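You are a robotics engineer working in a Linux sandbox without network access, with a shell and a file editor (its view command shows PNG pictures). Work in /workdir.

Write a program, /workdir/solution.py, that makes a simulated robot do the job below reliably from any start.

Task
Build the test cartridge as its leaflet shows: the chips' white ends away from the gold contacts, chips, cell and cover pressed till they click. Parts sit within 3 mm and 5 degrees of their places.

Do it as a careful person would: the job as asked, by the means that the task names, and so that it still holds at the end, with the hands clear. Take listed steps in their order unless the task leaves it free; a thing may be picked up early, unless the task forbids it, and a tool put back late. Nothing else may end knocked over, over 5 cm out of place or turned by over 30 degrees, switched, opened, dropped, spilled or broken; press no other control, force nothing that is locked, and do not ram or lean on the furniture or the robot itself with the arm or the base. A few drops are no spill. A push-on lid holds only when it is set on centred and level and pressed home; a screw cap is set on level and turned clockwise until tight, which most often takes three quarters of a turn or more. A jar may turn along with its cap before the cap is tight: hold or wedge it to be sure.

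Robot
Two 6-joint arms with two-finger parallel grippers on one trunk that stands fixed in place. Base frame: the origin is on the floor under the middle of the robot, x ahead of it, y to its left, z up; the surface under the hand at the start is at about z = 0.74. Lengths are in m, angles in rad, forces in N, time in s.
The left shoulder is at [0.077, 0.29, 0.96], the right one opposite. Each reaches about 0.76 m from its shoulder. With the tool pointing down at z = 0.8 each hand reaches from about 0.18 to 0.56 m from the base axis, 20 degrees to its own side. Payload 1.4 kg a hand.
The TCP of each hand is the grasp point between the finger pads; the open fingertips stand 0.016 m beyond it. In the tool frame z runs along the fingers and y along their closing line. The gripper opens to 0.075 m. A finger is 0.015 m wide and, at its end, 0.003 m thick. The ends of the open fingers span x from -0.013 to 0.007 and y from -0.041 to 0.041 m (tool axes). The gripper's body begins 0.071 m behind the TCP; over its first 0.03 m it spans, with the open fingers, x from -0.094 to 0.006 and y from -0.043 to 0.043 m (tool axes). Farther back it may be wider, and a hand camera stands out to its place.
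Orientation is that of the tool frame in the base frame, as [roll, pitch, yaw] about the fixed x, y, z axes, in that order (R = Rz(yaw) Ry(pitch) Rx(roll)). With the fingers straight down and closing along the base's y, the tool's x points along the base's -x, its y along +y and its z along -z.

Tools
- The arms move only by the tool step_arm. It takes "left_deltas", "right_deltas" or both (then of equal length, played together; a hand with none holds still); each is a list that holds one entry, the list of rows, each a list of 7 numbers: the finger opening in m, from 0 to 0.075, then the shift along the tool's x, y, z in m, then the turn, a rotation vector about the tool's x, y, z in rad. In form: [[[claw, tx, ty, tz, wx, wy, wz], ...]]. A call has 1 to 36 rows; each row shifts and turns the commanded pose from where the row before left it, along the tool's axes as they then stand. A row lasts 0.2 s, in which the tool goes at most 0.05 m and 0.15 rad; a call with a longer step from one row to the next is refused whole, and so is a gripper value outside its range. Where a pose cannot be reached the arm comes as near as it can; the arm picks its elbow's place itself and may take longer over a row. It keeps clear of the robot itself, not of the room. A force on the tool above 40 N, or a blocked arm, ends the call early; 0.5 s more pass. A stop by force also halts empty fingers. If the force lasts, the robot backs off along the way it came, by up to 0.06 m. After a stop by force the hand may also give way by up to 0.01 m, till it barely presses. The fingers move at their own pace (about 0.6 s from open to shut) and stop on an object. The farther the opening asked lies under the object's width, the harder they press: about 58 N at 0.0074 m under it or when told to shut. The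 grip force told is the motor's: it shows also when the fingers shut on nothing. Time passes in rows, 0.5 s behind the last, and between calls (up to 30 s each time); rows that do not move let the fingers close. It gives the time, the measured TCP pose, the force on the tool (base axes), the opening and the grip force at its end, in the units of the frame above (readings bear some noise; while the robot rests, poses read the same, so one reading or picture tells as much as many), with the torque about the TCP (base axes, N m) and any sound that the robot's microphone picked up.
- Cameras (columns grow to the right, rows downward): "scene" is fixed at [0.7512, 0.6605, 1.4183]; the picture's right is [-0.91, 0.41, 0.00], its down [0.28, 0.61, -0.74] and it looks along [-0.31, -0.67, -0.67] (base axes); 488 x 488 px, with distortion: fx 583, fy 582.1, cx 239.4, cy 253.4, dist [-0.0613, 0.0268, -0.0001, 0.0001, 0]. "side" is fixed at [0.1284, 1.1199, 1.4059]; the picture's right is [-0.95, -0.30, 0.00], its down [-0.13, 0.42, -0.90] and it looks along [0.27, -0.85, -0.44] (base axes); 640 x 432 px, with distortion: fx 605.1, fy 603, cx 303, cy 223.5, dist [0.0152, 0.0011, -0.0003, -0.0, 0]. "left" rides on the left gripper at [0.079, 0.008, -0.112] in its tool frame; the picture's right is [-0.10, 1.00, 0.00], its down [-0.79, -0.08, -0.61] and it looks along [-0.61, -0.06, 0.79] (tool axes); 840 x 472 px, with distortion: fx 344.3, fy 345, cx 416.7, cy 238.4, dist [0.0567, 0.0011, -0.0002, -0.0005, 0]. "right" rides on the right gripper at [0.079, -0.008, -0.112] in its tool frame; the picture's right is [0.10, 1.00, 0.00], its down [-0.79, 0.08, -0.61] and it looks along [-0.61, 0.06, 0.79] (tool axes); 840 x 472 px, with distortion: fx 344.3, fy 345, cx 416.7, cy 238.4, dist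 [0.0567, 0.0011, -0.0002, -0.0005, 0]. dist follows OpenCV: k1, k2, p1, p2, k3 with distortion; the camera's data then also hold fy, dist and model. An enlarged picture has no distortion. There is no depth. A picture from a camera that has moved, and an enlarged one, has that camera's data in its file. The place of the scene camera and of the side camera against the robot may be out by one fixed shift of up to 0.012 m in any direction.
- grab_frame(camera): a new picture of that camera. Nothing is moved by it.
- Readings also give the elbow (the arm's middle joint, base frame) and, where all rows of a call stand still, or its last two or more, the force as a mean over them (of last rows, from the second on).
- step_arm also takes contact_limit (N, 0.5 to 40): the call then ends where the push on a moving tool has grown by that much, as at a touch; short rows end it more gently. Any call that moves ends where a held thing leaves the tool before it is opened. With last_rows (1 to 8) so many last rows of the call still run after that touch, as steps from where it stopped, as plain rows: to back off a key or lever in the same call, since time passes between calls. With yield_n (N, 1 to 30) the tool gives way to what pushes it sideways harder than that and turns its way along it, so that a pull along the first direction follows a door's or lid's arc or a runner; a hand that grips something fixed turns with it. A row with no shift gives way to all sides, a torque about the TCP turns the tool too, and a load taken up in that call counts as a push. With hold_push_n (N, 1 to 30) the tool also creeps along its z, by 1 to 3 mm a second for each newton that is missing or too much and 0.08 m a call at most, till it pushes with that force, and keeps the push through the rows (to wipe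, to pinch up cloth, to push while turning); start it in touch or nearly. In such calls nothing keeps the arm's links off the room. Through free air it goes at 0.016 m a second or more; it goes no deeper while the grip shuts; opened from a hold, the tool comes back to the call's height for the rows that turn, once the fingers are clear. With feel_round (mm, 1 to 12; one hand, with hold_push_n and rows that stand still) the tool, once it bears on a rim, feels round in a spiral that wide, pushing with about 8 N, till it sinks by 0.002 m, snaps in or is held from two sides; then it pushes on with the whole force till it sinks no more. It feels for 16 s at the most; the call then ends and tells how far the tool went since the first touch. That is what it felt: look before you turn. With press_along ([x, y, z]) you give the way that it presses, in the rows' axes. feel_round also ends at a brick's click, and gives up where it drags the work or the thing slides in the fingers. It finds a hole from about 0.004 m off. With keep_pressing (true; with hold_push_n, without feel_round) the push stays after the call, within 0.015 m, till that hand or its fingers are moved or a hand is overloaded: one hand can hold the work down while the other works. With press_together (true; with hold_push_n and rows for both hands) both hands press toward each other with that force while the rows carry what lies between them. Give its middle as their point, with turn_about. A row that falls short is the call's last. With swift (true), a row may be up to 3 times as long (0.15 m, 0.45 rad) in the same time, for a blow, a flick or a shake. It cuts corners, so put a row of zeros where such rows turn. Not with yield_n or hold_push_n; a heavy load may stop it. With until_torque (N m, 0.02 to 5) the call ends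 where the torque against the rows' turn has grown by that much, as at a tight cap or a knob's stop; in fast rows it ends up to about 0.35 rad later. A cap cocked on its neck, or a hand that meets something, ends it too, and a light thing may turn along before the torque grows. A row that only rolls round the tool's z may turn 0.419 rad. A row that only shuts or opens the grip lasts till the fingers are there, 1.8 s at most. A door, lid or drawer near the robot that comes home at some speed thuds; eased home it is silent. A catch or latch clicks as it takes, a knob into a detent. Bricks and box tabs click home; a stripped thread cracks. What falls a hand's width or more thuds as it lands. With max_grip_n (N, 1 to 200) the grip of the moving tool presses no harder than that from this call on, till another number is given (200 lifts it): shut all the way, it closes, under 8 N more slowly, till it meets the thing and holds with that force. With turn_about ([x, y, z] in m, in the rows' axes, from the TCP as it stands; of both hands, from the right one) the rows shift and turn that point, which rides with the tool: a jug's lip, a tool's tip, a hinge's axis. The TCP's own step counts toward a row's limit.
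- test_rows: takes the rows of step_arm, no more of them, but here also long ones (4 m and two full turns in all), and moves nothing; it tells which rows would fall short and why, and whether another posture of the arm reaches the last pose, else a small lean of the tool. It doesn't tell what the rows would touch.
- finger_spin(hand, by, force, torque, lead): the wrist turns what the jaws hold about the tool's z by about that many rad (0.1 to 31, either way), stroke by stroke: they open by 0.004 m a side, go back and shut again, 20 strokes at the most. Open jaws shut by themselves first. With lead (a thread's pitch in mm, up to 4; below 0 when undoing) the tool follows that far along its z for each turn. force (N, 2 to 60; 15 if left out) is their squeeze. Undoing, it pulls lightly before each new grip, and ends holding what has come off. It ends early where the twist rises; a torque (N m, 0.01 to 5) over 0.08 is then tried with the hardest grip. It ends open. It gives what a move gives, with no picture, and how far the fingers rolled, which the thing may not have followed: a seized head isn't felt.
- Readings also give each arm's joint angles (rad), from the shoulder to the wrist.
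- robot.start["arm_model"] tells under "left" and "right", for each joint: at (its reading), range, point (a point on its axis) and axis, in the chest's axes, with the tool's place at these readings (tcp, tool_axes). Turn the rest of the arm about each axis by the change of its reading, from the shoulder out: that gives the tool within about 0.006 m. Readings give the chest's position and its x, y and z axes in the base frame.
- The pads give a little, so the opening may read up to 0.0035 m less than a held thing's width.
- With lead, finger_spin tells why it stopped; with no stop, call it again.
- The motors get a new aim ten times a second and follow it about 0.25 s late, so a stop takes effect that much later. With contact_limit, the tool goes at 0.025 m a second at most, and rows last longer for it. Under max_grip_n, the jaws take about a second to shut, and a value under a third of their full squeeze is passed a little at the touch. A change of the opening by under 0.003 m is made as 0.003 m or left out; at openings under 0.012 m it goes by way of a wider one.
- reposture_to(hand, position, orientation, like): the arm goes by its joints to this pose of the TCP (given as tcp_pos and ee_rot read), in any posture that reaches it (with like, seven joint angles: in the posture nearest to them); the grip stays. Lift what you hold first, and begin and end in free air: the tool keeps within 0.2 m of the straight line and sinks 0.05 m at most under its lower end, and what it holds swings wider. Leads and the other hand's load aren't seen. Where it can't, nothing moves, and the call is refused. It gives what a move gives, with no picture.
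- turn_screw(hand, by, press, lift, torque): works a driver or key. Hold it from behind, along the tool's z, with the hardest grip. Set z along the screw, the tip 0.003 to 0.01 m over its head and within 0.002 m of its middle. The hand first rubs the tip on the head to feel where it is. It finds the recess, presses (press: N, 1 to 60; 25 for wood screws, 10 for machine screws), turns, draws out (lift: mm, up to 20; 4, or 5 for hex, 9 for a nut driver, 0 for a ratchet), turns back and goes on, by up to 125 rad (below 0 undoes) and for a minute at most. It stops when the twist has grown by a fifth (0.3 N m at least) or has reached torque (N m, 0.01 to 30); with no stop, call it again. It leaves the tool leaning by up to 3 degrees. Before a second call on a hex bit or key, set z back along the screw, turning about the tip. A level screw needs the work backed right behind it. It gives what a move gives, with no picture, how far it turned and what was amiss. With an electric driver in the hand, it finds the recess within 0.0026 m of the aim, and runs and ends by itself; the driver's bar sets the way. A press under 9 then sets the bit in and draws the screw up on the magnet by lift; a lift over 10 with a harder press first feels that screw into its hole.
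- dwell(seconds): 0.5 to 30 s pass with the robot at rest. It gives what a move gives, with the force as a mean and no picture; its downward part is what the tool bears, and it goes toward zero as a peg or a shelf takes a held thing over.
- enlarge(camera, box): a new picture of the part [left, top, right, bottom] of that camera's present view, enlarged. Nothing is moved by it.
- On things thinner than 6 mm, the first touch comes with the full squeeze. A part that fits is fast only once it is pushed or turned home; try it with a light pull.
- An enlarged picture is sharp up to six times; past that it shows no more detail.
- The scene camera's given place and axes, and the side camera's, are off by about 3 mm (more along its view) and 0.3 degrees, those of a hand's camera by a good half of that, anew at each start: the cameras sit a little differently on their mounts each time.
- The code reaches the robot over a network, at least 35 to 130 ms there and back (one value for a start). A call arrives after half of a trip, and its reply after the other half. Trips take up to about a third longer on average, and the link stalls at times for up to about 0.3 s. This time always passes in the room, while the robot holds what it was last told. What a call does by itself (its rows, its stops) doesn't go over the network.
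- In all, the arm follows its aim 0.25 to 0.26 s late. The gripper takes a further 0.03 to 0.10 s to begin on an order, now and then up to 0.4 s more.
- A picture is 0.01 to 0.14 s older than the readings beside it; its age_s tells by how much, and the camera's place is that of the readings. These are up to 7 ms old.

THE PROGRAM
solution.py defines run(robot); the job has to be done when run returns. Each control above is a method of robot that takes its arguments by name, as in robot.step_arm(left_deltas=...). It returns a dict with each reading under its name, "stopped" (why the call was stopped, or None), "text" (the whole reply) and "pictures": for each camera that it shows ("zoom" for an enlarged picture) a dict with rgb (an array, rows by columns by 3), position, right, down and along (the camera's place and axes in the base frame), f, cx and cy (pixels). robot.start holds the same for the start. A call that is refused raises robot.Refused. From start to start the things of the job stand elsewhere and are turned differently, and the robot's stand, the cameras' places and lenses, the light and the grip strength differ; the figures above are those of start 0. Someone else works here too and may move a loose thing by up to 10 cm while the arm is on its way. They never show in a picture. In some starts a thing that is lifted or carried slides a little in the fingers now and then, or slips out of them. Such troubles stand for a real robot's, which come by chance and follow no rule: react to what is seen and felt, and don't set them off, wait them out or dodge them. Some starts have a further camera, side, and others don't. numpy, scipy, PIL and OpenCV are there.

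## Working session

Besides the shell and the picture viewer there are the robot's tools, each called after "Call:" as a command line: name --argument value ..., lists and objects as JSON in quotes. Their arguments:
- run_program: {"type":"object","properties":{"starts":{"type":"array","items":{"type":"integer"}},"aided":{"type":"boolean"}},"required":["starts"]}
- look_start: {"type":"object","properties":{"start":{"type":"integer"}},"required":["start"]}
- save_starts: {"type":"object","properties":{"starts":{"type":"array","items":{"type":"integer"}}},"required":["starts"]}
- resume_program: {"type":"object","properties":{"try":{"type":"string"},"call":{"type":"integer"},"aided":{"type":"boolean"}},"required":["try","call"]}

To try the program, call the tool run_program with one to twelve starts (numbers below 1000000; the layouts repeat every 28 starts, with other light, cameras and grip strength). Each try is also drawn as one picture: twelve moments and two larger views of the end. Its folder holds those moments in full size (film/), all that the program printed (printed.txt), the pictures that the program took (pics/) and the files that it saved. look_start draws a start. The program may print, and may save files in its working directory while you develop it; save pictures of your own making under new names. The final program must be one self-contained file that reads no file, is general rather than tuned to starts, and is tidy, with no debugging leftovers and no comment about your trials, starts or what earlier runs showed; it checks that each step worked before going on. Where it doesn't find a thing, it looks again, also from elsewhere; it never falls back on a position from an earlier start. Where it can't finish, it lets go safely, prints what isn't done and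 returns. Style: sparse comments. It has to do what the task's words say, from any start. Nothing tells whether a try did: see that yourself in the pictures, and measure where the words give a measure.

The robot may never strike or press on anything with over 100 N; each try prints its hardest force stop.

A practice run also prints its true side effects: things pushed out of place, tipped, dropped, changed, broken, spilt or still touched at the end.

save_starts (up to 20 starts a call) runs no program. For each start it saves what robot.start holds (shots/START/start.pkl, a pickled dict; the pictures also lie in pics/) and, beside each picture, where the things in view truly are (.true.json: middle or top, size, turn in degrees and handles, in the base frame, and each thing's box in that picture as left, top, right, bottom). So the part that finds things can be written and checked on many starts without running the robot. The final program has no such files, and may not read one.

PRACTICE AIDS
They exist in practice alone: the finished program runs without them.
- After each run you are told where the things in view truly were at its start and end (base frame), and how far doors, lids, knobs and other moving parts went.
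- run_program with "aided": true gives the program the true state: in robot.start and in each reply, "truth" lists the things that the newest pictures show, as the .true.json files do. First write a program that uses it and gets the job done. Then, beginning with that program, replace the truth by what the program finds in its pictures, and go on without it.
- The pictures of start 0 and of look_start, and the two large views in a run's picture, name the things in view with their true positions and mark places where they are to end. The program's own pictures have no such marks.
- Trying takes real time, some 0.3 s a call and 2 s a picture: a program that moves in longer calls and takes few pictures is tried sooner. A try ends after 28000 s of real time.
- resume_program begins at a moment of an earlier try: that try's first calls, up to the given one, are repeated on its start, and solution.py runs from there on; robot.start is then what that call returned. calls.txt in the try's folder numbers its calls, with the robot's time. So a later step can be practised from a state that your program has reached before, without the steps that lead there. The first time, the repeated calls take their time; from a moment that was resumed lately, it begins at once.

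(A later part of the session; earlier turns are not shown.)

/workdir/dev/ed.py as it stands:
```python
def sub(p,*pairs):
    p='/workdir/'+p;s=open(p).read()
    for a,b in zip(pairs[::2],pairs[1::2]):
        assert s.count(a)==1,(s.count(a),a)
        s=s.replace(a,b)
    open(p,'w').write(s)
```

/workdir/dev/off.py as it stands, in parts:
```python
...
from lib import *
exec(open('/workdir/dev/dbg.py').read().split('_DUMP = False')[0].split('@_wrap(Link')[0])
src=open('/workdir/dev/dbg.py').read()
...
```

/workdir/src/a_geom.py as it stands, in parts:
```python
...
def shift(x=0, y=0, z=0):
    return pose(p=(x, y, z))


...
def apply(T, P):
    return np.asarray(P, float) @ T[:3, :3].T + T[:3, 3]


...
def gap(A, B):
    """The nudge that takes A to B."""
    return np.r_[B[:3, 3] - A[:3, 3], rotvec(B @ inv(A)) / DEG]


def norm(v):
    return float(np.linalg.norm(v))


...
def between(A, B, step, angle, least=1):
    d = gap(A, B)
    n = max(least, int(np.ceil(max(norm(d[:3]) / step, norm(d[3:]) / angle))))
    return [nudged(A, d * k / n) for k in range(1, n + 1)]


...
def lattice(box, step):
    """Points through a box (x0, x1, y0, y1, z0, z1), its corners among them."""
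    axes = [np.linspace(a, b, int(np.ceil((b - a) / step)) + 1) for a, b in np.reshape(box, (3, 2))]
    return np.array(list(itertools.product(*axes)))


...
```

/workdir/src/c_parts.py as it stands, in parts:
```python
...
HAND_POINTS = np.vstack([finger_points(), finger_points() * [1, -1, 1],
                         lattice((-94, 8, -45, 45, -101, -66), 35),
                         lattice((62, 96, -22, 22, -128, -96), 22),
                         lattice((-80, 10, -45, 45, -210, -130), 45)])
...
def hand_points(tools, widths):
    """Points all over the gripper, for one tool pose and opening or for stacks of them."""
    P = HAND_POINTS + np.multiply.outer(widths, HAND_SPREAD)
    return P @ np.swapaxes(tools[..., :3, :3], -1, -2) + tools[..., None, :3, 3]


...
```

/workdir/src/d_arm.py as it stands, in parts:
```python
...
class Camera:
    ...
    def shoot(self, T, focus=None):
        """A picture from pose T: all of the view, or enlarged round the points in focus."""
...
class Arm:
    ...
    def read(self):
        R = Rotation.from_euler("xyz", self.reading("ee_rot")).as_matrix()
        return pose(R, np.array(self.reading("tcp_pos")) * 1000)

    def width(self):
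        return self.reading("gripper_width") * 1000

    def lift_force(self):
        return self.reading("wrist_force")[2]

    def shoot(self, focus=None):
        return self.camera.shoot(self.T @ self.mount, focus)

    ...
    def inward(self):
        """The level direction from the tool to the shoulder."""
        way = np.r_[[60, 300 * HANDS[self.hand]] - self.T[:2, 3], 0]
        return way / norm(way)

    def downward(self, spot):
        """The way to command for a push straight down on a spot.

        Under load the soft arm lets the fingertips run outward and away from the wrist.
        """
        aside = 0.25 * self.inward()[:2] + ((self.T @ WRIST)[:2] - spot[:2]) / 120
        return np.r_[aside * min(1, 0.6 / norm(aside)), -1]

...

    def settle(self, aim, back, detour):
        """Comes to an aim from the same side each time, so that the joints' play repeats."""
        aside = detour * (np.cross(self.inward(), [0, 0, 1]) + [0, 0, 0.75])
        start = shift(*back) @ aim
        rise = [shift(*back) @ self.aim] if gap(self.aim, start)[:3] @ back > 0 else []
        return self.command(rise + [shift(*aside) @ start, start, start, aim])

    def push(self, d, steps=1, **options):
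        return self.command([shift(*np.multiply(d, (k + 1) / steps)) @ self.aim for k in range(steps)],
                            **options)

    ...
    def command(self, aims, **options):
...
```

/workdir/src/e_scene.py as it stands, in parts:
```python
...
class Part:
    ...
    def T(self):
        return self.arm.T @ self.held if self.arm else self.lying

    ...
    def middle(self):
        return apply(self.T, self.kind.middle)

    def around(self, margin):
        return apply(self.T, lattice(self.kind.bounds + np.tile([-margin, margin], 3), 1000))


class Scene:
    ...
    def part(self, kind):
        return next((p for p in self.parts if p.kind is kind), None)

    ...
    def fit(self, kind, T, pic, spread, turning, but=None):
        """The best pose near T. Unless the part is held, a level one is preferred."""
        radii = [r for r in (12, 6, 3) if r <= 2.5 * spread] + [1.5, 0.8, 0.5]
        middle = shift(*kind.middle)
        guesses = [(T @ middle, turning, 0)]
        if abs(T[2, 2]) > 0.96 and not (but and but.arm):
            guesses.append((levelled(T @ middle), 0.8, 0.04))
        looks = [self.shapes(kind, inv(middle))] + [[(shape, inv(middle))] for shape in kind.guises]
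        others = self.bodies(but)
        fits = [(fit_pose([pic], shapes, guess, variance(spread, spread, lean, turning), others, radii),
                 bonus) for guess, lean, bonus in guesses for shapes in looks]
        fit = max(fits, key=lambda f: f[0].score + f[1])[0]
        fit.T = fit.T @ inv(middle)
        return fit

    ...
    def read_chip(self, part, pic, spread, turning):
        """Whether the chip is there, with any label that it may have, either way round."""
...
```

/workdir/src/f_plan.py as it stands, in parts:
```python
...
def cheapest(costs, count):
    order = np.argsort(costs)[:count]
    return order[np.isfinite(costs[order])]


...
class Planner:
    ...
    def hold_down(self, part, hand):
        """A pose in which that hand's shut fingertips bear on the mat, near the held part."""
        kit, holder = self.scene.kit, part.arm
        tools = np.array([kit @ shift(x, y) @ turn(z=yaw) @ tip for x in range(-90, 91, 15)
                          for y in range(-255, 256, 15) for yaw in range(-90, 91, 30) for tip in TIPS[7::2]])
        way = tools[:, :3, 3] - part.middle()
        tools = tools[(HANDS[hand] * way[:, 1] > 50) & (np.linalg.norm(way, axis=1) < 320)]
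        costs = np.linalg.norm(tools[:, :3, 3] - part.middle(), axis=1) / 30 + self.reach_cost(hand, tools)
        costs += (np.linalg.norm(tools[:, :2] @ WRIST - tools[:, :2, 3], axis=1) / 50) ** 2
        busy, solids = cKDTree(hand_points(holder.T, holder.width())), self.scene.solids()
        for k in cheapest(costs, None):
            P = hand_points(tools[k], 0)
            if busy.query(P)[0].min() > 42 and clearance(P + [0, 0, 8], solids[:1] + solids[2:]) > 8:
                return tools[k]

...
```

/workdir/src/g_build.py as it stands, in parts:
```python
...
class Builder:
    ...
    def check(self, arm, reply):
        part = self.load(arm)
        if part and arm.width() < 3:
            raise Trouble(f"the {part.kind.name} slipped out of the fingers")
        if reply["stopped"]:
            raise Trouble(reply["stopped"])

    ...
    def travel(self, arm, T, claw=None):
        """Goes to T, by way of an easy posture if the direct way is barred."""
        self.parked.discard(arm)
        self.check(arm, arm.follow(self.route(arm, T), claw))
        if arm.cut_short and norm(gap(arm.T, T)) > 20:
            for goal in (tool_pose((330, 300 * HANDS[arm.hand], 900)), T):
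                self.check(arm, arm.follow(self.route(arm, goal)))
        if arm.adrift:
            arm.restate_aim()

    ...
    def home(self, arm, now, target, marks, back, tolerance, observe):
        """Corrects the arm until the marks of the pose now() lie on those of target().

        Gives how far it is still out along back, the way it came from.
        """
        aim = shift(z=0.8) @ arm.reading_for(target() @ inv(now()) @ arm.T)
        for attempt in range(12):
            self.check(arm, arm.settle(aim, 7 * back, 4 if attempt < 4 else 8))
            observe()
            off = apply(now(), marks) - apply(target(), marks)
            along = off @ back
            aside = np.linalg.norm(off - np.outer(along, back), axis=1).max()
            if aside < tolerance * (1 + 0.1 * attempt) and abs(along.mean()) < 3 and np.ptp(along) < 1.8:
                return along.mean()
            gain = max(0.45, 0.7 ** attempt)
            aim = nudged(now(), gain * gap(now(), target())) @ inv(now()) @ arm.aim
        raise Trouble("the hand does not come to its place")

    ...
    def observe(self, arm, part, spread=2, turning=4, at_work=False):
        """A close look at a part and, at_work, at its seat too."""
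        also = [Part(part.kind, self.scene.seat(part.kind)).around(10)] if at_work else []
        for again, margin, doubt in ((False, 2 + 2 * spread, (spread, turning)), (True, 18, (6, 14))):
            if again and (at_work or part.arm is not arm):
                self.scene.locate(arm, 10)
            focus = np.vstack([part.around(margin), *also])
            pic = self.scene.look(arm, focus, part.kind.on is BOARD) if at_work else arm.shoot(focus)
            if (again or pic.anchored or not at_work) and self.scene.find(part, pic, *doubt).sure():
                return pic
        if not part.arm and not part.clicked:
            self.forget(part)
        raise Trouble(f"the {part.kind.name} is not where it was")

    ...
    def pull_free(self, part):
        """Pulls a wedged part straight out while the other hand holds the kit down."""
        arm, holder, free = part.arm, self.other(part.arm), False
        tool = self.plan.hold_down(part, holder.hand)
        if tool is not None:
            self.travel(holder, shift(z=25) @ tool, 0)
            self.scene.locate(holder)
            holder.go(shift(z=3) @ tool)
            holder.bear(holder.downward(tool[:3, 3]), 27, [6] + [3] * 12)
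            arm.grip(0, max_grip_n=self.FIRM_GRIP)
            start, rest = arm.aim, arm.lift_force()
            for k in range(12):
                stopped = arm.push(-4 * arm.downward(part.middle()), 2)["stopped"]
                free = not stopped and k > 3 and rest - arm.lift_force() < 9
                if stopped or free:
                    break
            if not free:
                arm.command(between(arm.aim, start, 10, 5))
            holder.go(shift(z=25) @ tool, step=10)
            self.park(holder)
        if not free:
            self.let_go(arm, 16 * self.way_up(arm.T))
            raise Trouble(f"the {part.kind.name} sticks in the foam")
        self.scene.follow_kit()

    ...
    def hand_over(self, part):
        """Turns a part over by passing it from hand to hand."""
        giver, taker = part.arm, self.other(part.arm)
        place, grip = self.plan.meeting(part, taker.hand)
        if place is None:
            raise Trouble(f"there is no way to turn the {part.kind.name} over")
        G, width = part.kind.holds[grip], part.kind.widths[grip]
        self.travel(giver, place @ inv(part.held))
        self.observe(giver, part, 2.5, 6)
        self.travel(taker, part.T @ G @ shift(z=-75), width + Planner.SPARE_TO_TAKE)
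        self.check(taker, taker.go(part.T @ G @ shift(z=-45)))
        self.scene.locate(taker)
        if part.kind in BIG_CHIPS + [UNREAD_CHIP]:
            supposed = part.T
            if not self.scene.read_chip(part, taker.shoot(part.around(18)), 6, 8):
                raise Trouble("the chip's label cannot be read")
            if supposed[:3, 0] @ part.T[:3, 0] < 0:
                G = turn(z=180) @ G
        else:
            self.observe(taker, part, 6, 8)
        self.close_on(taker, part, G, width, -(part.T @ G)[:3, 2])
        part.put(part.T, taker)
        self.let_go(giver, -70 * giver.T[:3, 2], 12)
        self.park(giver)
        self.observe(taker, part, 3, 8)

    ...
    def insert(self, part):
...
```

```bash
cd /workdir && cat src/c_parts.py
```

```text
# ---------------------------------------------------------------- the kit and its parts
# A part's origin is the middle of its underside. Built in, its x points away from the contacts.

BLACK, WHITE, GREY, TIN = (28, 22, 20), (240, 235, 225), (150, 145, 140), Shape.METAL
MAT, WOOD, PINK, GREEN = (85, 130, 165), (215, 160, 85), (225, 120, 130), (25, 135, 55)
GOLD, CREAM, SLATE, TINNED = (235, 180, 50), (225, 215, 195), (105, 100, 100), (170, 160, 148)
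LABELS = {"program chip": (215, 30, 15), "picture chip": (235, 190, 25),
          "memory chip": (20, 80, 200)}
SIDES = (-1, 1)
QUADRANTS = list(itertools.product(SIDES, SIDES))
TABLE, LEAFLET_FOOT = -11, 125  # in the kit's frame: a height, and a distance behind its middle
FOAMS = [(-44.8, 124.8 + 54.9 * k, 18.7, 11.1) for k in range(3)] + [(-45, -125, 13.7, 7.3)]
SOCKETS = [(45 - 23 * k, 19, 10.27, 7.62, 14) for k in range(3)] + [(-19.5, 13.9, 6.47, 3.81, 10)]


def kit_shape():
    s = Shape()
    s.patch(-900, 900, -1500, 1500, TABLE - 30, (200, 195, 185), 0.001)
    s.box(-100, 100, -280, 280, TABLE + 0.5, -1.3, (190, 145, 75), 0.3)
    s.box(-99.7, 99.7, -279.7, 279.7, -1.3, 0, MAT, 1)
    s.patch(-96.75, -85.6, -48.1, 48.1, 0.35, WHITE)
    s.ground()
    for x, y, length, width in FOAMS:
        s.box(x - length, x + length, y - width, y + width, 0, 12.1, PINK, 0.7)
        for row in np.array(SIDES) * (width - 3.48):
            s.patch(x + 1.4 - length, x - 1.4 + length, y + row - 0.8, y + row + 0.8, 12.12, (50, 10, 12))
    s.loft(ring(-45, -195, 9.6, 0, 16), ring(-45, -195, 9.6, 10, 16), PINK)
    for a, b in QUADRANTS:
        for x, y0, y1 in ((29.5, 48.35, 62.35), (15.45, 62.35, 69.45)):
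            low, high = (rect(a * x - 15, a * 36.5 - 15, b * y0, b * y1, z) for z in (0, 2.35))
            s.walls(low, high, (95, 65, 30), 0.4)
            s.face(high, WOOD, 0.7)
    for b in SIDES:
        s.box(28, 68, 185 + b * 25, 185 + b * 35, 0, 12, WOOD, 0.1)
    return s.done()


def shell_shape():
    s = Shape()
    s.box(-29, 29, -62, 62, 0, 2.76, GREY)
    rim = [rect(-x, x, -y, y, z) for x, y, z in (
        (26.4, 59.4, 2.76), (26.4, 59.4, 4.8), (25.7, 58.75, 7.15), (24.6, 57.6, 7.15),
        (24.6, 57.6, 2.76))]
    for low, high, weight in zip(rim, rim[1:], (0.3, 0.3, 0.5, 0.3)):
        s.walls(low, high, GREY, weight)
    for x, y in ((4, 33), (4, -10), (10, -42), (-19, 52), (-19, -52)):
        s.loft(ring(x, y, 4.2, 2.76), ring(x, y, 4.2, 7), GREY)
    for y in (-52, 52):
        s.walls(ring(-19, y, 2.23, 7), ring(-19, y, 2.23, 10.2), GREY)
        s.loft(ring(-19, y, 2.23, 10.2), ring(-19, y, 1.4, 13.2), GREY)
    return s.done()


def board_shape():
    s, floor, top = Shape(), 1.67, 7.33
    s.box(-25, 25, -58, 58, 0, floor, GREEN, 0.7)
    for y in (-52, 52):
        s.face(ring(-19, y, 2.55, floor + 0.02, 16), (20, 45, 60), 0.5)
    for y in range(-42, 43, 3):
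        s.patch(-24.78, -18, y - 1.08, y + 1.08, floor + 0.1, GOLD, 0.5)
    for y, length, width, row, pins in SOCKETS:
        m = length - 0.77
        for border, colour in ((0.64, (205, 220, 195)), (0.41, GREEN)):
            a, b = length + border, width + border
            s.patch(4 - a, 4 + a, y - b, y + b, floor + 0.07 - border / 10, colour, 0.7)
        s.walls(*(rect(4 - length, 4 + length, y - width, y + width, z) for z in (floor, top)), SLATE)
        s.patch(4 - m, 4 + m, y - row + 1.33, y + row - 1.33, top, SLATE, 0.5)
        for d in SIDES:
            c = y + d * row
            s.patch(4 + d * m, 4 + d * length, y - width, y + width, top, SLATE, 0.5)
            s.patch(4 - m, 4 + m, c + d * 1.33, y + d * width, top, SLATE, 0.5)
            neck, foot = (rect(4.84 - m, 3.16 + m, c - 0.49, c + 0.49, z)
                          for z in (top - 0.84, floor + 0.05))
            s.walls(rect(4 - m, 4 + m, c - 1.33, c + 1.33, top), neck, (85, 80, 80), 0.3)
            s.walls(neck, foot, BLACK)
            s.face(foot, BLACK)
            for x in 4 + (np.arange(pins) - (pins - 1) / 2) * 2.54:
                s.patch(x - 0.67, x + 0.67, c + d * 1.48, c + d * 2.32, top + 0.05, TINNED, 0.3)
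    s.loft(ring(6, -42, 13.6, floor, 20), ring(6, -42, 13.6, 4.1, 20), CREAM)
    s.face(ring(6, -42, 4, 4.12, 20), GOLD)
    for angle in (55, 125, -55, -125):
        tab = [apply(shift(6, -42) @ turn(z=angle), rect(r, 15.05, -3.05, 3.05, z))
               for r, z in ((12.46, floor), (12.46, 6.14), (13.47, 7.69))]
        s.walls(tab[0], tab[1], CREAM, 0.3)
        s.loft(tab[1], tab[2], CREAM, 0.3)
    return s.done()


def chip_shape(label, length, width, row, pins):
    s = Shape()
    s.box(-length, length, -width, width, 5.6, 9.6, BLACK, 0.8)
    s.patch(length - 6.75, length - 0.6, 0.35 - width, width - 0.35, 9.98, WHITE)
    if label:
        s.patch(-17.45, 10.24, -6.82, 6.82, 9.98, label)
    for x, d in itertools.product((np.arange(pins) - (pins - 1) / 2) * 2.54, SIDES):
        s.box(x - 0.75, x + 0.75, d * (row - 0.6), d * (row + 0.3), 5.17, 7.73, TIN, 0.4)
        s.box(x - 0.33, x + 0.33, d * (row - 0.29), d * (row + 0.29), 0, 5.17, TIN, 0.15)
    return s.done()


def cell_shape(dark=False):
    """Its face is dark, within a bright bevel, when it mirrors the gripper."""
    s, bright = Shape(), (205, 200, 190)
    low, high, top = (ring(0, 0, r, z, 32) for r, z in ((12.25, 0.83), (12.25, 4.5), (11.75, 4.92)))
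    s.walls(low, high, TIN)
    s.face(low[::-1], bright)
    if dark:
        s.walls(high, top, bright)
        s.face(top, (70, 64, 55))
    else:
        s.face(high, bright)
    s.patch(-4.52, 4.52, -0.83, 0.83, 4.94, (55, 48, 45), 0.5 if dark else 1)
    s.patch(-0.83, 0.83, -4.52, 4.52, 4.95, (55, 48, 45), 0.5 if dark else 1)
    return s.done()


def cover_shape():
    s = Shape()
    s.box(-29, 29, -62, 62, 10, 19.1, GREY, 0.7)
    s.box(27, 29, -62, 62, 0, 10, GREY, 0.3)
    for d in SIDES:
        s.box(-29, 27, d * 60, d * 62, 0, 10, GREY, 0.3)
        s.box(-29, -27, d * 48, d * 60, 0, 10, GREY, 0.3)
    s.patch(-16.9, -7, -48, 48, 19.66, BLACK)
    bars = [(20, 30, 200), (220, 25, 20), (220, 25, 200), (25, 200, 35), (25, 205, 205),
            (230, 220, 25), WHITE]
    for y, colour in zip(np.arange(7) * 96 / 7 - 48, bars):
        s.patch(-7, 23, y, y + 96 / 7, 19.66, colour)
    return s.done()


KIT = kit_shape()
KIT_BOXES = [(-900, 900, -1500, 1500, -200, TABLE), (-100, 100, -280, 280, -50, 0),
             (-54.6, -35.4, -204.6, -185.4, -50, 10), (28, 68, 150, 160, -50, 12),
             (28, 68, 210, 220, -50, 12), (-51.4, 21.4, 48.3, 69.4, -50, 2.44),
             (-51.4, 21.4, -69.4, -48.3, -50, 2.44),
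             *[(x - a, x + a, y - b, y + b, -50, 12.1) for x, y, a, b in FOAMS]]


# ---------------------------------------------------------------- the gripper

FINGER = np.array([(-94, 6.5, 32, -66), (-32.1, 6.5, 12.5, -25), (-26.6, 6, 7.66, -12.4),
                   (-5.9, 6.15, 2.75, 14.55)])  # sections: x from, x to, thickness, z
TIP = 15.5
EYE = np.array([79.0, 0, -112])


def finger_shape(d, weight):
    s = Shape()
    sections = [rect(x0, x1, 0, d * thick, z) for x0, x1, thick, z in FINGER]
    s.walls(sections[0], sections[1], BLACK, 0)
    s.walls(sections[1], sections[2], BLACK, weight)
    s.loft(sections[2], sections[3], BLACK, weight)
    return s.done()


def palm_shape():
    s = Shape()
    s.box(-94, 8, -70, 70, -101, -62, BLACK, 0)
    return s.done()


def finger_points():
    points = []
    for z in (TIP, 14, 12, 9.5, 6.5, 3, -1, -6, -12, -19, -27, -38, -52, -66):
        x0, x1, thick = (np.interp(z, FINGER[:, 3], FINGER[:, k]) for k in range(3))
        points += itertools.product(np.linspace(x0, x1, 7), (0, thick), [z])
    return np.array(points)


PALM = palm_shape()
FINGERS = {(d, weight): finger_shape(d, weight) for d in SIDES for weight in (0, 1)}
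HAND_POINTS = np.vstack([finger_points(), finger_points() * [1, -1, 1],
                         lattice((-94, 8, -45, 45, -101, -66), 35),
                         lattice((62, 96, -22, 22, -128, -96), 22),
                         lattice((-80, 10, -45, 45, -210, -130), 45)])
HAND_SPREAD = np.zeros_like(HAND_POINTS)
HAND_SPREAD[:2 * len(finger_points()), 1] = np.repeat([0.5, -0.5], len(finger_points()))


def finger_bodies(T, width, weight=0):
    return [(FINGERS[d, weight], T @ shift(y=d * width / 2)) for d in SIDES]


def hand_points(tools, widths):
    """Points all over the gripper, for one tool pose and opening or for stacks of them."""
    P = HAND_POINTS + np.multiply.outer(widths, HAND_SPREAD)
    return P @ np.swapaxes(tools[..., :3, :3], -1, -2) + tools[..., None, :3, 3]


def pad_pose(lean, band):
    """The leaning tool whose lowest band of pad is centred over the origin and just reaches it."""
    x, z = np.meshgrid(np.arange(-27, 6.3, 0.25), np.arange(TIP, -12, -0.25))
    on_pad = x >= np.interp(z, FINGER[:, 3], FINGER[:, 0])
    T = tool_pose((0, 0, 0), 0, lean)
    P = apply(T, np.c_[x[on_pad], 0 * x[on_pad], z[on_pad]])
    low = P[:, 2].min()
    return shift(-P[P[:, 2] < low + band, 0].mean(), 0, -low) @ T


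PADS, TIPS = ([pad_pose(lean, band) for lean in range(-35, 46, 5)] for band in (3.5, 0.3))


# ---------------------------------------------------------------- kinds of parts

UPRIGHT, UPSIDE_DOWN = [(0, 0)], [(180, 0)]
LEANING = [(25, 0), (-25, 0), (0, 20), (0, -20), (100, 0), (-100, 0)]
LEANING_OVER = [(155, 0), (180, 20), (115, 0), (90, 0)]


class Kind:
    """A sort of part.

    boxes: the room it takes. jaws: its pinches. seat: its place, in the part that it goes on. hover: the height over that place
    at which it is clear. proud: how high it stays until it is pressed. presses: how the fingers
    may stand on it for that, each (yaw, opening). rests: the rolls and pitches that it may lie
    in, likely ones first. homes: its places in the kit. guises: other ways it may look.
    """

    DEPTHS = ((4.4, 0), (1.7, 0.4), (0.8, 1), (0, 2))

    def __init__(self, name, shape, boxes, jaws, on, seat, hover, proud=0.0, presses=(),
                 rests=(UPRIGHT, UPSIDE_DOWN), homes=(), guises=()):
        self.name, self.shape, self.boxes, self.on, self.seat = name, shape, boxes, on, seat
        self.hover, self.proud, self.presses = hover, proud, presses
        self.rests, self.homes, self.guises = rests, homes, guises
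        low, high = np.min(boxes, 0)[::2], np.max(boxes, 0)[1::2]
        self.bounds = np.c_[low, high].ravel()
        self.corners = lattice(self.bounds, 1000)
        self.feet = self.corners[self.corners[:, 2] == 0]
        self.middle, self.radius, self.top = (low + high) / 2, norm(high - low) / 2, high[2]
        tools = [(turn(y=side) @ turn(z=flip) @ shift(z=-depth) @ pad, shallow)
                 for side in (0, 90, 180, 270) for flip in (0, 180)
                 for depth, shallow in self.DEPTHS for pad in PADS]
        grips = [(before @ tool, after @ tool, width, cost + shallow)
                 for before, after, width, cost in jaws for tool, shallow in tools]
        self.grips, self.holds, self.widths, self.costs = map(np.array, zip(*grips))


def pinch(middle, yaw, width, cost=0, skew=0, roll=0):
    """Two faces to hold. Fingers that come askew, to reach farther, turn the part as they shut."""
    before, after = (shift(*middle) @ turn(z=angle) @ turn(x=roll) for angle in (yaw + skew, yaw))
    return before, after, width + abs(skew) / 4 + abs(roll) / 10, cost + abs(skew) / 6 + abs(roll) / 3


def big_chip(name, label, y, rests):
    jaws = [pinch((0, 0, 7.6), 90, 36.5), *[pinch((x, 0, 7.6), 0, 15.8, abs(x) / 8) for x in (0, 8, -8)]]
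    return Kind(name, chip_shape(label, 18.25, 7.14, 7.62, 14), [(-18.25, 18.25, -7.9, 7.9, 0, 10)],
                jaws, BOARD, shift(4, y, 1.9), 7.5, 3.4, [(90, 22)], rests)


SHELL = Kind("bottom shell", shell_shape(),
             [(-29, 29, -62, 62, 0, 2.76), (-26.4, 26.4, 57.6, 59.4, 0, 7.15),
              (-26.4, 26.4, -59.4, -57.6, 0, 7.15), (24.6, 26.4, -59.4, 59.4, 0, 7.15),
              (-26.4, -24.6, -59.4, 59.4, 0, 7.15), (-21.3, -16.7, 49.7, 54.3, 0, 13.2),
              (-21.3, -16.7, -54.3, -49.7, 0, 13.2)],
             [pinch((0, 0, 2.4), 90, 58)], None, shift(-15, 0, 0), 6, homes=[shift(-15, 0, 0)])
BOARD = Kind("board", board_shape(),
             [(-25, 25, -58, 58, 0, 1.67), (-15, 23, -11.3, 55.3, 0, 7.33),
              (-9.9, 17.9, -25.9, -13.1, 0, 7.33), (-7.6, 19.6, -55.6, -28.4, 0, 4.1),
              (-5.1, 17.1, -33.5, -27.9, 0, 7.69), (-5.1, 17.1, -56.1, -50.5, 0, 7.69)],
             [pinch((0, 0, 0.8), 90, 50, 4),
              *[pinch((4, -1, 5.6), 90, 38, 0, skew) for skew in (0, -8, 8, -15, 15)]], SHELL, shift(z=7), 9.5,
             homes=[shift(48, 185, 12)])
BIG_CHIPS = [big_chip(name, label, socket[0], (UPRIGHT, LEANING))
             for (name, label), socket in zip(LABELS.items(), SOCKETS)]
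UNREAD_CHIP = big_chip("big chip", None, SOCKETS[1][0], (UPSIDE_DOWN, LEANING_OVER))
LOGIC_CHIP = Kind("logic chip", chip_shape(None, 13.19, 3.34, 3.81, 10),
                  [(-13.2, 13.2, -4.1, 4.1, 0, 10)],
                  [pinch((0, 0, 7.6), 0, 8.2), pinch((0, 0, 7.6), 90, 26.4)], BOARD, shift(4, -19.5, 1.9),
                  7.5, 3.4, [(90, 14)], (UPRIGHT + UPSIDE_DOWN, LEANING + LEANING_OVER),
                  [shift(-45, -125, 6.8)])
CELL = Kind("coin cell", cell_shape(), [(-12.3, 12.3, -12.3, 12.3, 0, 5)],
            [pinch((0, 0, 3.2), yaw, 24.6) for yaw in (0, 45, 90, 135)], BOARD, shift(6, -42, 4.1),
            6, 1.2, [(yaw, 12) for yaw in range(0, 180, 30)], homes=[shift(-45, -195, 10)],
            guises=[cell_shape(dark=True)])
COVER = Kind("cover", cover_shape(), [(-29, 29, -62, 62, 0, 19.6)],
             [pinch((0, y, 12.4), 90, 58, abs(y) / 25) for y in (0, -25, 25)]
             + [pinch((0, y, 12.4), 90, 58, 2, skew, roll)
                for y in (-42, 42) for skew in (0, -15, 15) for roll in (0, -8, 8)], SHELL, shift(z=2.76), 8, 1.5,
             [(0, 50), (90, 30)])
STEPS = [[SHELL], [BOARD], BIG_CHIPS, [LOGIC_CHIP], [CELL], [COVER]]
```

```bash
cd /workdir && cat /tmp/tail.py | head -70; cat dev/dbg.py | head -160
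```

```text
def run(robot):
    b = _restore(robot, '039_start22', 33); sc = b.scene
    part = sc.part(BOARD)
    class Stop(Exception): pass
    old = Builder.close_on
    def co(self, arm, part, G, width, back):
        _p('G', _desc(G), apply(G, [[0, 0, TIP], [6.15, 0, 14.55], [-5.9, 0, 14.55]]).ravel())
        old(self, arm, part, G, width, back); part.put(part.T, arm); raise Stop
    Builder.close_on = co
    try: b.pick(part)
    except Stop: pass
    arm = part.arm
    for k in range(6):
        pic = arm.shoot(apply(arm.T, lattice((-25, 15, -30, 30, 0, 15), 100))); cv2.imwrite(f'p{k:02d}.jpg', pic.rgb[:, :, ::-1])
        b.observe(arm, part, 2.5, 6)
        _p(arm.width(), arm.reading('grip_force'), np.array(arm.reading('wrist_force')), arm.read()[:3, 3], 'tool in board', _desc(inv(part.held)), apply(inv(part.held), [[6.15, 0, 14.55], [-5.9, 0, 14.55]]).ravel())
        arm.push([0, 0, 5], 1)


# ======== development tail: tracing
import time as _time, pickle as _pickle, traceback as _tb
np.set_printoptions(precision=1, suppress=True, linewidth=200)
_S = dict(calls=0, k=0, t0=_time.time(), depth=0, b=None)
_print = print
def _p(*a): _print(f"[{_S['calls']:3d}]" + '  ' * _S['depth'], *a, file=open('log.txt', 'a'))
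def print(*a): _p(*a); _print(f"[{_S['calls']}]", *a)
def _overlay(pic, bodies):
    d = Drawing(pic, bodies); e = d.outline(len(bodies), 4); im = pic.rgb[:, :, ::-1].copy()
    for u, v in np.rint(e['uv']).astype(int): im[v, u] = (255, 0, 255)
    return im
def _snap(pic, tag, extra=()):
    sc = _S['b'].scene; im = _overlay(pic, sc.bodies() + list(extra))
    cv2.putText(im, f"{_S['calls']} {tag}", (5, 22), 0, .7, (255, 0, 255), 2)
    _S['k'] += 1; cv2.imwrite(f"o{_S['calls']:03d}_{_S['k'] % 10}.jpg", im)
def _dump(tag, **kw):
    _pickle.dump({k: (dict(v.__dict__, rgb=cv2.imencode('.jpg', v.rgb[:, :, ::-1], [1, 95])[1]) if isinstance(v, Picture) else v) for k, v in kw.items()}, open(f"d{_S['calls']:03d}_{tag}.pkl", 'wb'))
def _state():
    sc = _S['b'].scene
    return dict(kit=sc.kit, fastened=[k.name for k in sc.fastened], parts=[(p.kind.name, p.T, p.built, p.arm and p.arm.hand) for p in sc.parts], arms={h: (a.T, a.width()) for h, a in sc.arms.items()})
def _wrap(cls, name):
    def deco(f):
        old = getattr(cls, name)
        setattr(cls, name, lambda self, *a, **k: f(old, self, *a, **k))
    return deco
def _desc(T): return f"{T[:3,3]} yaw {heading(T) if T[2,2]>0 else np.arctan2(-T[0,1],T[1,1])/DEG:.0f} tilt {tilt(T):.0f}"
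@_wrap(Link, 'call')
def _(old, self, control, **kw):
    t = _time.time(); r = old(self, control, **kw); _S['calls'] += 1; _S[control] = _S.get(control, 0) + _time.time() - t
    for l in r['text'].split('\n'):
        if l.startswith('heard'): _p('***', l)
        elif control in ('step_arm', 'reposture_to') and not re.match(r'((left|right)_(tcp_pos|ee_rot|wrist_force|ft_torque|gripper_width|grip_force|joint angles|elbow|mean force)|chest \w+|time_s|\w+ joints allow a turn.*): [-\[\]\d., e]*$', l): _p('TEXT', l[:330])
    if control == 'reposture_to': _p('RESTATE')
    if r.get('stopped'): _p('STOP', r['stopped'][:90])
    return r
@_wrap(Builder, '__init__')
def _(old, self, robot): _S['b'] = self; old(self, robot)
@_wrap(Arm, 'calibrate')
def _(old, self):
    m = self.mount; old(self); _p('mount', self.hand, self.mount[:3, 3] - m[:3, 3])
@_wrap(Scene, 'find_kit')
def _(old, self, pic=None):
    old(self, pic); _p('kit', None if self.kit is None else _desc(self.kit) + ' %.1f' % heading(self.kit))
_fit = fit_pose
def fit_pose(*a, **k):
    _S['fit'] = _fit(*a, **k); return _S['fit']
@_wrap(Scene, 'look')
def _(old, self, arm, focus=None, on_board=False, slack=0):
    T = arm.T; pic = old(self, arm, focus, on_board, slack); f = _S['fit']; d = gap(T, arm.T); _S['look'] = f; _S['pic'] = _S['wide'] = pic
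    if focus is None and (not f.sure(.6) or norm(d[:3]) > 4 or slack and norm(d[:3]) > 1.5) or f.points > 25 and not f.sure(.5) or norm(d[:3]) > 4 and focus is not None:
        _p('look' + ' again' * bool(slack), arm.hand, 'wide' if focus is None else 'zoom', d, '%.2f' % f.score, f.points); _snap(pic, 'look')
    return pic
@_wrap(Scene, 'fit')
def _(old, self, *a):
    _S['pfit'] = old(self, *a); return _S['pfit']
@_wrap(Scene, 'find')
def _(old, self, part, pic, spread, turning):
    T = part.T; st = _state(); f = old(self, part, pic, spread, turning); ok = f.sure(); _S['pic'] = pic
    if not f.sure(.62) or norm(gap(T, f.T)[:3]) > 4 or norm(gap(T, f.T)[3:]) > 6:
        _p('find', part.kind.name, ok, gap(T, f.T), '%.2f' % f.score, f.points); _snap(pic, 'find', [(part.kind.shape, part.T)])
    _dump('find', pic=pic, state=st, name=part.kind.name, T=T, spread=spread, turning=turning, result=(f.T, f.score, f.points))
    return f
@_wrap(Scene, 'read_chip')
def _(old, self, part, pic, spread, turning):
    T, k = part.T, part.kind; _dump('read', pic=pic, state=_state(), name=k.name, T=T, spread=spread, turning=turning); ok = old(self, part, pic, spread, turning)
    if not ok or k is not part.kind or norm(gap(T, part.T)) > 5: _p('read', ok, k.name, '->', part.kind.name, gap(T, part.T)); _snap(pic, 'read')
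    return ok
@_wrap(Scene, 'identify')
def _(old, self, pic, kinds, spot):
    t = _time.time(); st = _state(); ok = old(self, pic, kinds, spot)
    _p('identify', kinds[0].name, spot, ok, '(%.1fs)' % (_time.time() - t)); _snap(pic, 'identify')
    _dump('ident', pic=pic, state=st, kinds=[k.name for k in kinds], spot=spot)
    return ok
@_wrap(Scene, 'add')
def _(old, self, part): old(self, part); _p('FOUND', part.kind.name, _desc(part.T))
@_wrap(Scene, 'search')
def _(old, self, arm, kinds, patience):
    _p('search', arm.hand, _desc(arm.T)); old(self, arm, kinds, patience); _S['pic'] = _S['wide']; _snap(_S['pic'], 'searched')
    _dump('wide', pic=_S['pic'], state=_state())
@_wrap(Builder, 'home')
def _(old, self, arm, now, target, marks, back, tolerance, observe):
    log = []
    def obs():
        observe(); log.append(gap(target(), now()))
    try: return old(self, arm, now, target, marks, back, tolerance, obs)
    finally:
        _p('home', len(log), ' '.join(str(g[:3]) for g in log[:-1]), log[-1] if log else '', 'look %.2f' % _S['look'].score); _snap(_S['pic'], 'home')
@_wrap(Builder, 'misfit')
def _(old, self, part):
    m = old(self, part)
    if m[0] < 8 and m != _S.get('m'): _p('misfit', np.array(m), gap(self.scene.seat(part.kind), part.T)); _snap(_S['pic'], 'misfit')
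    _S['m'] = m
    return m
@_wrap(Builder, 'close_on')
def _(old, self, arm, part, G, width, back):
    _p('close', arm.hand, 'w', width, _desc(part.T @ G))
    try: old(self, arm, part, G, width, back)
    finally: _p('gripped %.1f' % arm.width(), gap(part.T @ G, arm.T)); _snap(_S['pic'], 'gripped')
@_wrap(Builder, 'bear_down')
def _(old, self, arm, part, force):
    log, push = [], arm.push
    def p(*a, **k):
        r = push(*a, **k); log.append(str(np.array(arm.reading('wrist_force')).round())); return r
    arm.push = p; f0 = np.array(arm.reading('wrist_force')).round(); T0 = arm.T
    try: old(self, arm, part, force); ok = part.clicked
    finally: del arm.push
    _p('bear', ok, f0, *log, 'grip %.0f' % arm.reading('grip_force'), _desc(T0))
@_wrap(Builder, 'pull_free')
def _(old, self, part):
    arms = self.arms.values()
    for a in arms:
        def p(*x, a=a, push=a.push, **k):
            r = push(*x, **k); _p(a.hand, np.array(a.reading('wrist_force')).round(), a.read()[:3, 3]); return r
        a.push = p
    try: old(self, part)
    finally:
        for a in arms: del a.push
_KINDS = {k.name: k for k in sum(STEPS, []) + [UNREAD_CHIP]}
def _save():
    b = _S['b']; sc = b.scene
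    if _S.get('saved') == _S['calls']: return
    _S['saved'] = _S['calls']
    if not _S.get('start'): _S['start'] = 1; _pickle.dump(b.link.robot.start if not _S.get('resumed') else _S['resumed'], open('start.pkl', 'wb'))
    _pickle.dump(dict(kit=sc.kit, fastened=[k.name for k in sc.fastened], parked=[a.hand for a in b.parked], readings={k: v for k, v in b.link.readings.items() if k != 'pictures'},
        parts=[(p.kind.name, p.lying, p.built, p.arm and p.arm.hand, p.held) for p in sc.parts],
        arms={h: dict(T=a.T, aim=a.aim, claw=a.claw, mount=a.mount, drift=a.drift, err=dict(a.error.__dict__)) for h, a in sc.arms.items()}), open(f"s{_S['calls']:03d}.pkl", 'wb'))
def _restore(robot, folder, call):
    class R:
        start = _pickle.load(open(f'/workdir/runs/{folder}/start.pkl', 'rb'))
        def __getattr__(s, n): return getattr(robot, n)
    _S['resumed'] = R.start; b = Builder(R()); st = _pickle.load(open(f'/workdir/runs/{folder}/s{call:03d}.pkl', 'rb')); sc = b.scene
    b.link.readings.update(st['readings']); sc.kit = st['kit']; sc.fastened = [_KINDS[n] for n in st.get('fastened', [])]; b.parked = {b.arms[h] for h in st['parked']}; _S['calls'] = call
    for h, d in st['arms'].items():
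        a = b.arms[h]; a.error.__dict__.update(d.pop('err')); a.__dict__.update(d); a.drift = np.r_[a.drift, 0, 0, 0][:6]
    for name, T, built, h, held in st['parts']:
        p = Part(_KINDS[name], T); p.built, p.arm, p.held = built, h and b.arms[h], held
        (sc.fastened.append(p.kind) if built and p.kind.presses else sc.parts.append(p))
    return b
def _trace(name):
    @_wrap(Builder, name)
    def _(old, self, *a, **k):
        _save(); part = a[0] if a and isinstance(a[0], Part) else None
        _p(name.upper(), *([part.kind.name, _desc(part.T)] if part else []), 't=%.0f real=%.0f' % (self.link.readings['time_s'], _time.time() - _S['t0'])); _S['depth'] += 1
        try: return old(self, *a, **k)
        finally:
            _S['depth'] -= 1
for _n in ('inspect', 'dislodge', 'pull_free', 'pick', 'lay_down', 'hand_over', 'insert', 'press', 'recover', 'set_aside'): _trace(_n)
_DUMP = False
_run = run
def run(robot):
    try: _run(robot)
    finally: _p('real %.0f' % (_time.time() - _S['t0']), {k: round(_S.get(k, 0)) for k in ('step_arm', 'enlarge', 'grab_frame')}, 'cpu %.0f' % _time.process_time())
```

```bash
cd /workdir && cp -r src /tmp/src_039 && cat > /tmp/e1.py <<'EOF'
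import sys; sys.path.insert(0,'/workdir/dev')
from ed import sub
sub('src/d_arm.py',
'''    def settle(self, aim, back, detour):
        """Comes to an aim from the same side each time, so that the joints' play repeats."""
        aside = detour * (np.cross(self.inward(), [0, 0, 1]) + [0, 0, 0.75])
        start = shift(*back) @ aim
        rise = [shift(*back) @ self.aim] if gap(self.aim, start)[:3] @ back > 0 else []
        return self.command(rise + [shift(*aside) @ start, start, start, aim])
''','''    def settle(self, aim, back):
        """Comes to an aim slowly and always from one side, so that the joints' play repeats."""
        start = shift(*back) @ aim
        aside = shift(*4 * np.cross(self.inward(), [0, 0, 1]) + [0, 0, 3]) @ start
        rise = [shift(*back) @ self.aim] if gap(self.aim, start)[:3] @ back > 0 else []
        return self.command([*rise, aside, *between(aside, start, 2, 5), *between(start, aim, 2.4, 5)])
''')
sub('src/g_build.py',
'''        for attempt in range(12):
            self.check(arm, arm.settle(aim, 7 * back, 4 if attempt < 4 else 8))
''','''        for attempt in range(16):
            self.check(arm, arm.settle(aim, 7 * back))
''',
'''            if aside < tolerance * (1 + 0.1 * attempt) and abs(along.mean()) < 3 and np.ptp(along) < 1.8:
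''','''            allowed = tolerance * min(1 + 0.1 * attempt, 2.1)
            if aside < allowed and abs(along.mean()) < 3 and np.ptp(along) < 1.8:
''',
'''        if arm.adrift:
''','''        if arm.adrift or norm(gap(arm.aim, arm.read())[:3]) > 14:
''',
'''        for again, margin, doubt in ((False, 2 + 2 * spread, (spread, turning)), (True, 18, (6, 14))):
''','''        wider = max(6, 2 * spread)
        for again, margin, doubt in ((False, 2 + 2 * spread, (spread, turning)),
                                     (True, 3 * wider, (wider, 14))):
''',
'''            start, rest = arm.aim, arm.lift_force()
            for k in range(12):
                stopped = arm.push(-4 * arm.downward(part.middle()), 2)["stopped"]
                free = not stopped and k > 3 and rest - arm.lift_force() < 9
''','''            start, rest, low = arm.aim, arm.lift_force(), arm.T[2, 3]
            for _ in range(12):
                stopped = arm.push(-4 * arm.downward(part.middle()), 2)["stopped"]
                free = not stopped and arm.T[2, 3] > low + 14 and rest - arm.lift_force() < 9
''',
'''            if not self.scene.read_chip(part, taker.shoot(part.around(18)), 6, 8):
''','''            if not any(self.scene.read_chip(part, taker.shoot(part.around(3 * spread)), spread, 8)
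                       for spread in (6, 12)):
''')
sub('src/e_scene.py',
'for r in (12, 6, 3) if r <= 2.5 * spread]','for r in (24, 12, 6, 3) if r <= 2.5 * spread]')
sub('src/f_plan.py',
'''        busy, solids = cKDTree(hand_points(holder.T, holder.width())), self.scene.solids()
        for k in cheapest(costs, None):
            P = hand_points(tools[k], 0)
''','''        busy = np.vstack([hand_points(holder.T, holder.width()), apply(holder.T, CAMERA_ROOM)])
        busy, solids = cKDTree(np.vstack([busy, busy + [0, 0, 30]])), self.scene.solids()
        for k in cheapest(costs, None):
            P = np.vstack([hand_points(tools[k], 0), apply(tools[k], CAMERA_ROOM)])
''')
sub('src/c_parts.py',
'''HAND_SPREAD = np.zeros_like(HAND_POINTS)
''','''CAMERA_ROOM = lattice((45, 125, -45, 45, -150, -75), 40)
HAND_SPREAD = np.zeros_like(HAND_POINTS)
''')
EOF
python /tmp/e1.py && ./build.sh && cat dev/off.py && grep -n -i -A45 "PULL_FREE" runs/039_start19/log.txt | cut -c1-170 | head -70; ls runs/039_start19/s*.pkl | head -30 | xargs -n1 basename | tr '\n' ' '; ls runs | tail -30 | tr '\n' ' '
```

```text
2267 solution.py
"offline: a Builder restored from a saved state"
from lib import *
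exec(open('/workdir/dev/dbg.py').read().split('_DUMP = False')[0].split('@_wrap(Link')[0])
src=open('/workdir/dev/dbg.py').read()
exec(src[src.index('_KINDS ='):src.index('def _trace')])
def desc(G):
    lean=np.arcsin(np.clip(G[2,0],-1,1))/DEG
    return 'yaw%4d lean%4d'%(np.arctan2(-G[0,1],G[1,1])/DEG,-lean)
def restore(folder,call): return _restore(None,folder,call)
np.set_printoptions(precision=2,suppress=True,linewidth=170)
def load(path):
    d=pickle.load(open(path,'rb'));p=Picture.__new__(Picture);p.__dict__.update(d['pic']);d['pic']=p
    if p.rgb.ndim<3: p.rgb=cv2.imdecode(p.rgb,1)[:,:,::-1].copy()
    return d
def scene_of(d):
    st=d['state'];S=Scene.__new__(Scene);S.kit=st['kit'];S.fastened=[_KINDS[n] for n in st.get('fastened',[])];S.doubtful=[];S.lost={};S.parts=[];S.arms={}
    for h,(T,w) in st['arms'].items():
        a=Arm.__new__(Arm);a.hand=h;a.T=T;a.width=lambda w=w:w;S.arms[h]=a
    for n,T,b,h in st['parts']:
        p=Part(_KINDS[n],T);p.built=b;p.put(T,h and S.arms[h]);S.parts.append(p)
    part=min([p for p in S.parts if p.kind.name==d['name']] or [Part(_KINDS[d['name']],d['T'])],key=lambda p:norm(gap(p.T,d['T']))) if 'name' in d else None
    return S,part
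def others_of(st,but=None):
    B=[(KIT,st['kit'])]+[(_KINDS[n].shape,T) for n,T,b,h in st['parts'] if n!=but]
    for T,w in st['arms'].values(): B+=finger_bodies(T,w)+[(PALM,T)]
    return B
def refit(d,shape=None,T=None,spread=2,turning=4):
    k=_KINDS[d['name']];m=shift(*k.middle);T=d['T'] if T is None else T
    f=fit_pose([d['pic']],[(shape or k.shape,inv(m))],T@m,variance(spread,spread,turning,turning),others_of(d['state'],d['name']),[r for r in (12,6,3) if r<=2.5*spread]+[1.5,.8,.5]);f.T=f.T@inv(m);return f
__all__=[k for k in list(globals()) if not k.startswith('__')]
77:[154]   PULL_FREE picture chip [467.7 179.9 755.7] yaw -177 tilt 12 t=231 real=468
78-[156]     look right wide [ 3.4 -2.6 -1.6 -1.  -0.7 -0.1] 0.85 1384
79-[160]     right [2. 2. 2.] [385.7  37.6 770.9]
80-[161]     right [3. 2. 6.] [385.7  37.2 770.4]
81-[162]     right [ 2.  2. 10.] [385.3  37.  769.7]
82-[163]     right [ 2.  1. 14.] [384.9  37.  769.2]
83-[164]     right [ 2. -0. 18.] [384.5  37.1 768.7]
84-[165]     right [ 1. -0. 21.] [384.4  36.9 768.3]
85-[166]     right [ 1. -3. 25.] [383.9  36.  767.3]
86-[167]     right [ 1. -3. 28.] [382.3  34.8 765.9]
87-[169]     left [ 1.  1. -4.] [463.7 176.8 778.3]
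88-[170]     left [-0. -0. -9.] [464.1 177.2 779.3]
89-[171]     left [  3.  -0. -11.] [464.2 176.9 780.2]
90-[172]     left [  3.  -1. -11.] [464.2 176.9 780.4]
91-[173]     left [  2.   1. -10.] [464.2 176.9 780.6]
92-[174]     left [  3.  -1. -10.] [464.2 176.9 780.7]
93-[175]     left [  3.  -1. -10.] [464.2 176.9 780.9]
94-[176]     left [  4.  -0. -10.] [464.2 176.9 781. ]
95-[177]     left [ 4. -0. -9.] [464.2 177.  781.2]
96-[180]     kit [485.6  15.7 751. ] yaw 0 tilt 0 0.1
97-[181] INSERT picture chip [468.5 180.2 759.8] yaw -177 tilt 12 t=268 real=548
98-[186]   look left zoom [ 0.7 -0.4  4.3  0.  -0.6 -0. ] 0.84 1046
99-[188]   find picture chip True [ 0.1  2.   1.1 12.2 -0.4 -0.1] 0.87 279
100-[192]   look left zoom [ 0.3  4.5  1.2 -0.3  0.   0.4] 0.72 1003
101-[208]   home 12 [-7.2 32.6  2.2] [-2.5 20.3 -0.1] [-1.9 17.9  0.4] [ 2.9 -8.1 -2.1] [ 3.  -8.1 -2.1] [ 3.1 -8.2 -2.1] [ 3.  -8.1 -1.8] [ 3.  -8.1 -1.9] [ 3.3 -8.  -1.
102-[208] Trouble: the hand does not come to its place
103-[208] RECOVER t=302 real=658
104-[210]   SET_ASIDE picture chip [473.4  24.8 784.2] yaw -1 tilt 3 t=305 real=663
105-[212]     STOP stopped in row 6 (left hand): the force on the tool changed by as much as was asked; the c
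106-[215] kit [484.   12.8 751. ] yaw 0 tilt 0 0.1
107-[217] RESTATE
108-[217] search left [366.   19.9 903.2] yaw -0 tilt 175
109-[219] find picture chip False [-0.5 -1.2  3.   0.2  0.  -0.4] 0.14 18
110-[220] find picture chip False [ 1.4  0.7  0.3  0.1 -0.6 -0.3] 0.48 138
111-[221] FOUND picture chip [413.5  22.5 751.5] yaw 90 tilt 1
112-[221] identify picture chip [414.6  22.  751. ] True (1.2s)
113-[221] PICK picture chip [413.5  22.5 751.5] yaw 90 tilt 1 t=318 real=689
114-[224]   close left w 36.5 [412.2  23.3 772.6] yaw -0 tilt 169
115-[228]   home 2 [0.8 2.8 1.8] [ 0.6 -0.6 -0.1 -0.1 -0.1 -0.1] look 0.84
116-[231]   gripped 35.4 [ 0.5 -0.3 -1.2 -0.1 -0.1 -0.1]
117-[233] INSERT picture chip [413.1  20.7 765.1] yaw 90 tilt 1 t=332 real=709
118-[242]   home 3 [ 0.5  1.8 -0.1] [-0.8 -0.2 -0.6] [-0.2 -0.2 -0.6  0.2 -0.2 -0.1] look 0.89
119-[244]   misfit [0.5 4.3 0.6] [-0.5  0.   4.3  0.5 -0.4 -0.1]
120-[247]   *** heard: snap
121-[248]   bear True [-0. -1.  6.] [-0. -0. 12.] [-4.  3. 14.] grip 40 [474.   38.1 785.2] yaw -90 tilt 170
122-[251] misfit [0.2 0.5 0.6] [-0.2  0.   0.5  0.3 -0.4  0. ]
s053.pkl s065.pkl s085.pkl s097.pkl s112.pkl s122.pkl s144.pkl s154.pkl s181.pkl s208.pkl s210.pkl s221.pkl s233.pkl s251.pkl s264.pkl s277.pkl s287.pkl s304.pkl s314.pkl s330.pkl start.pkl 029_start10 030_start10 031_start0 032_start0 033_start17 034_start10 034_start12 034_start13 034_start14 034_start15 034_start16 035_start14 036_start14 037_start14 038_start14 039_start0 039_start11 039_start18 039_start19 039_start21 039_start22 039_start23 039_start24 039_start25 039_start26 039_start27 039_start6 040_start19 041_start22 042_start22 
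```

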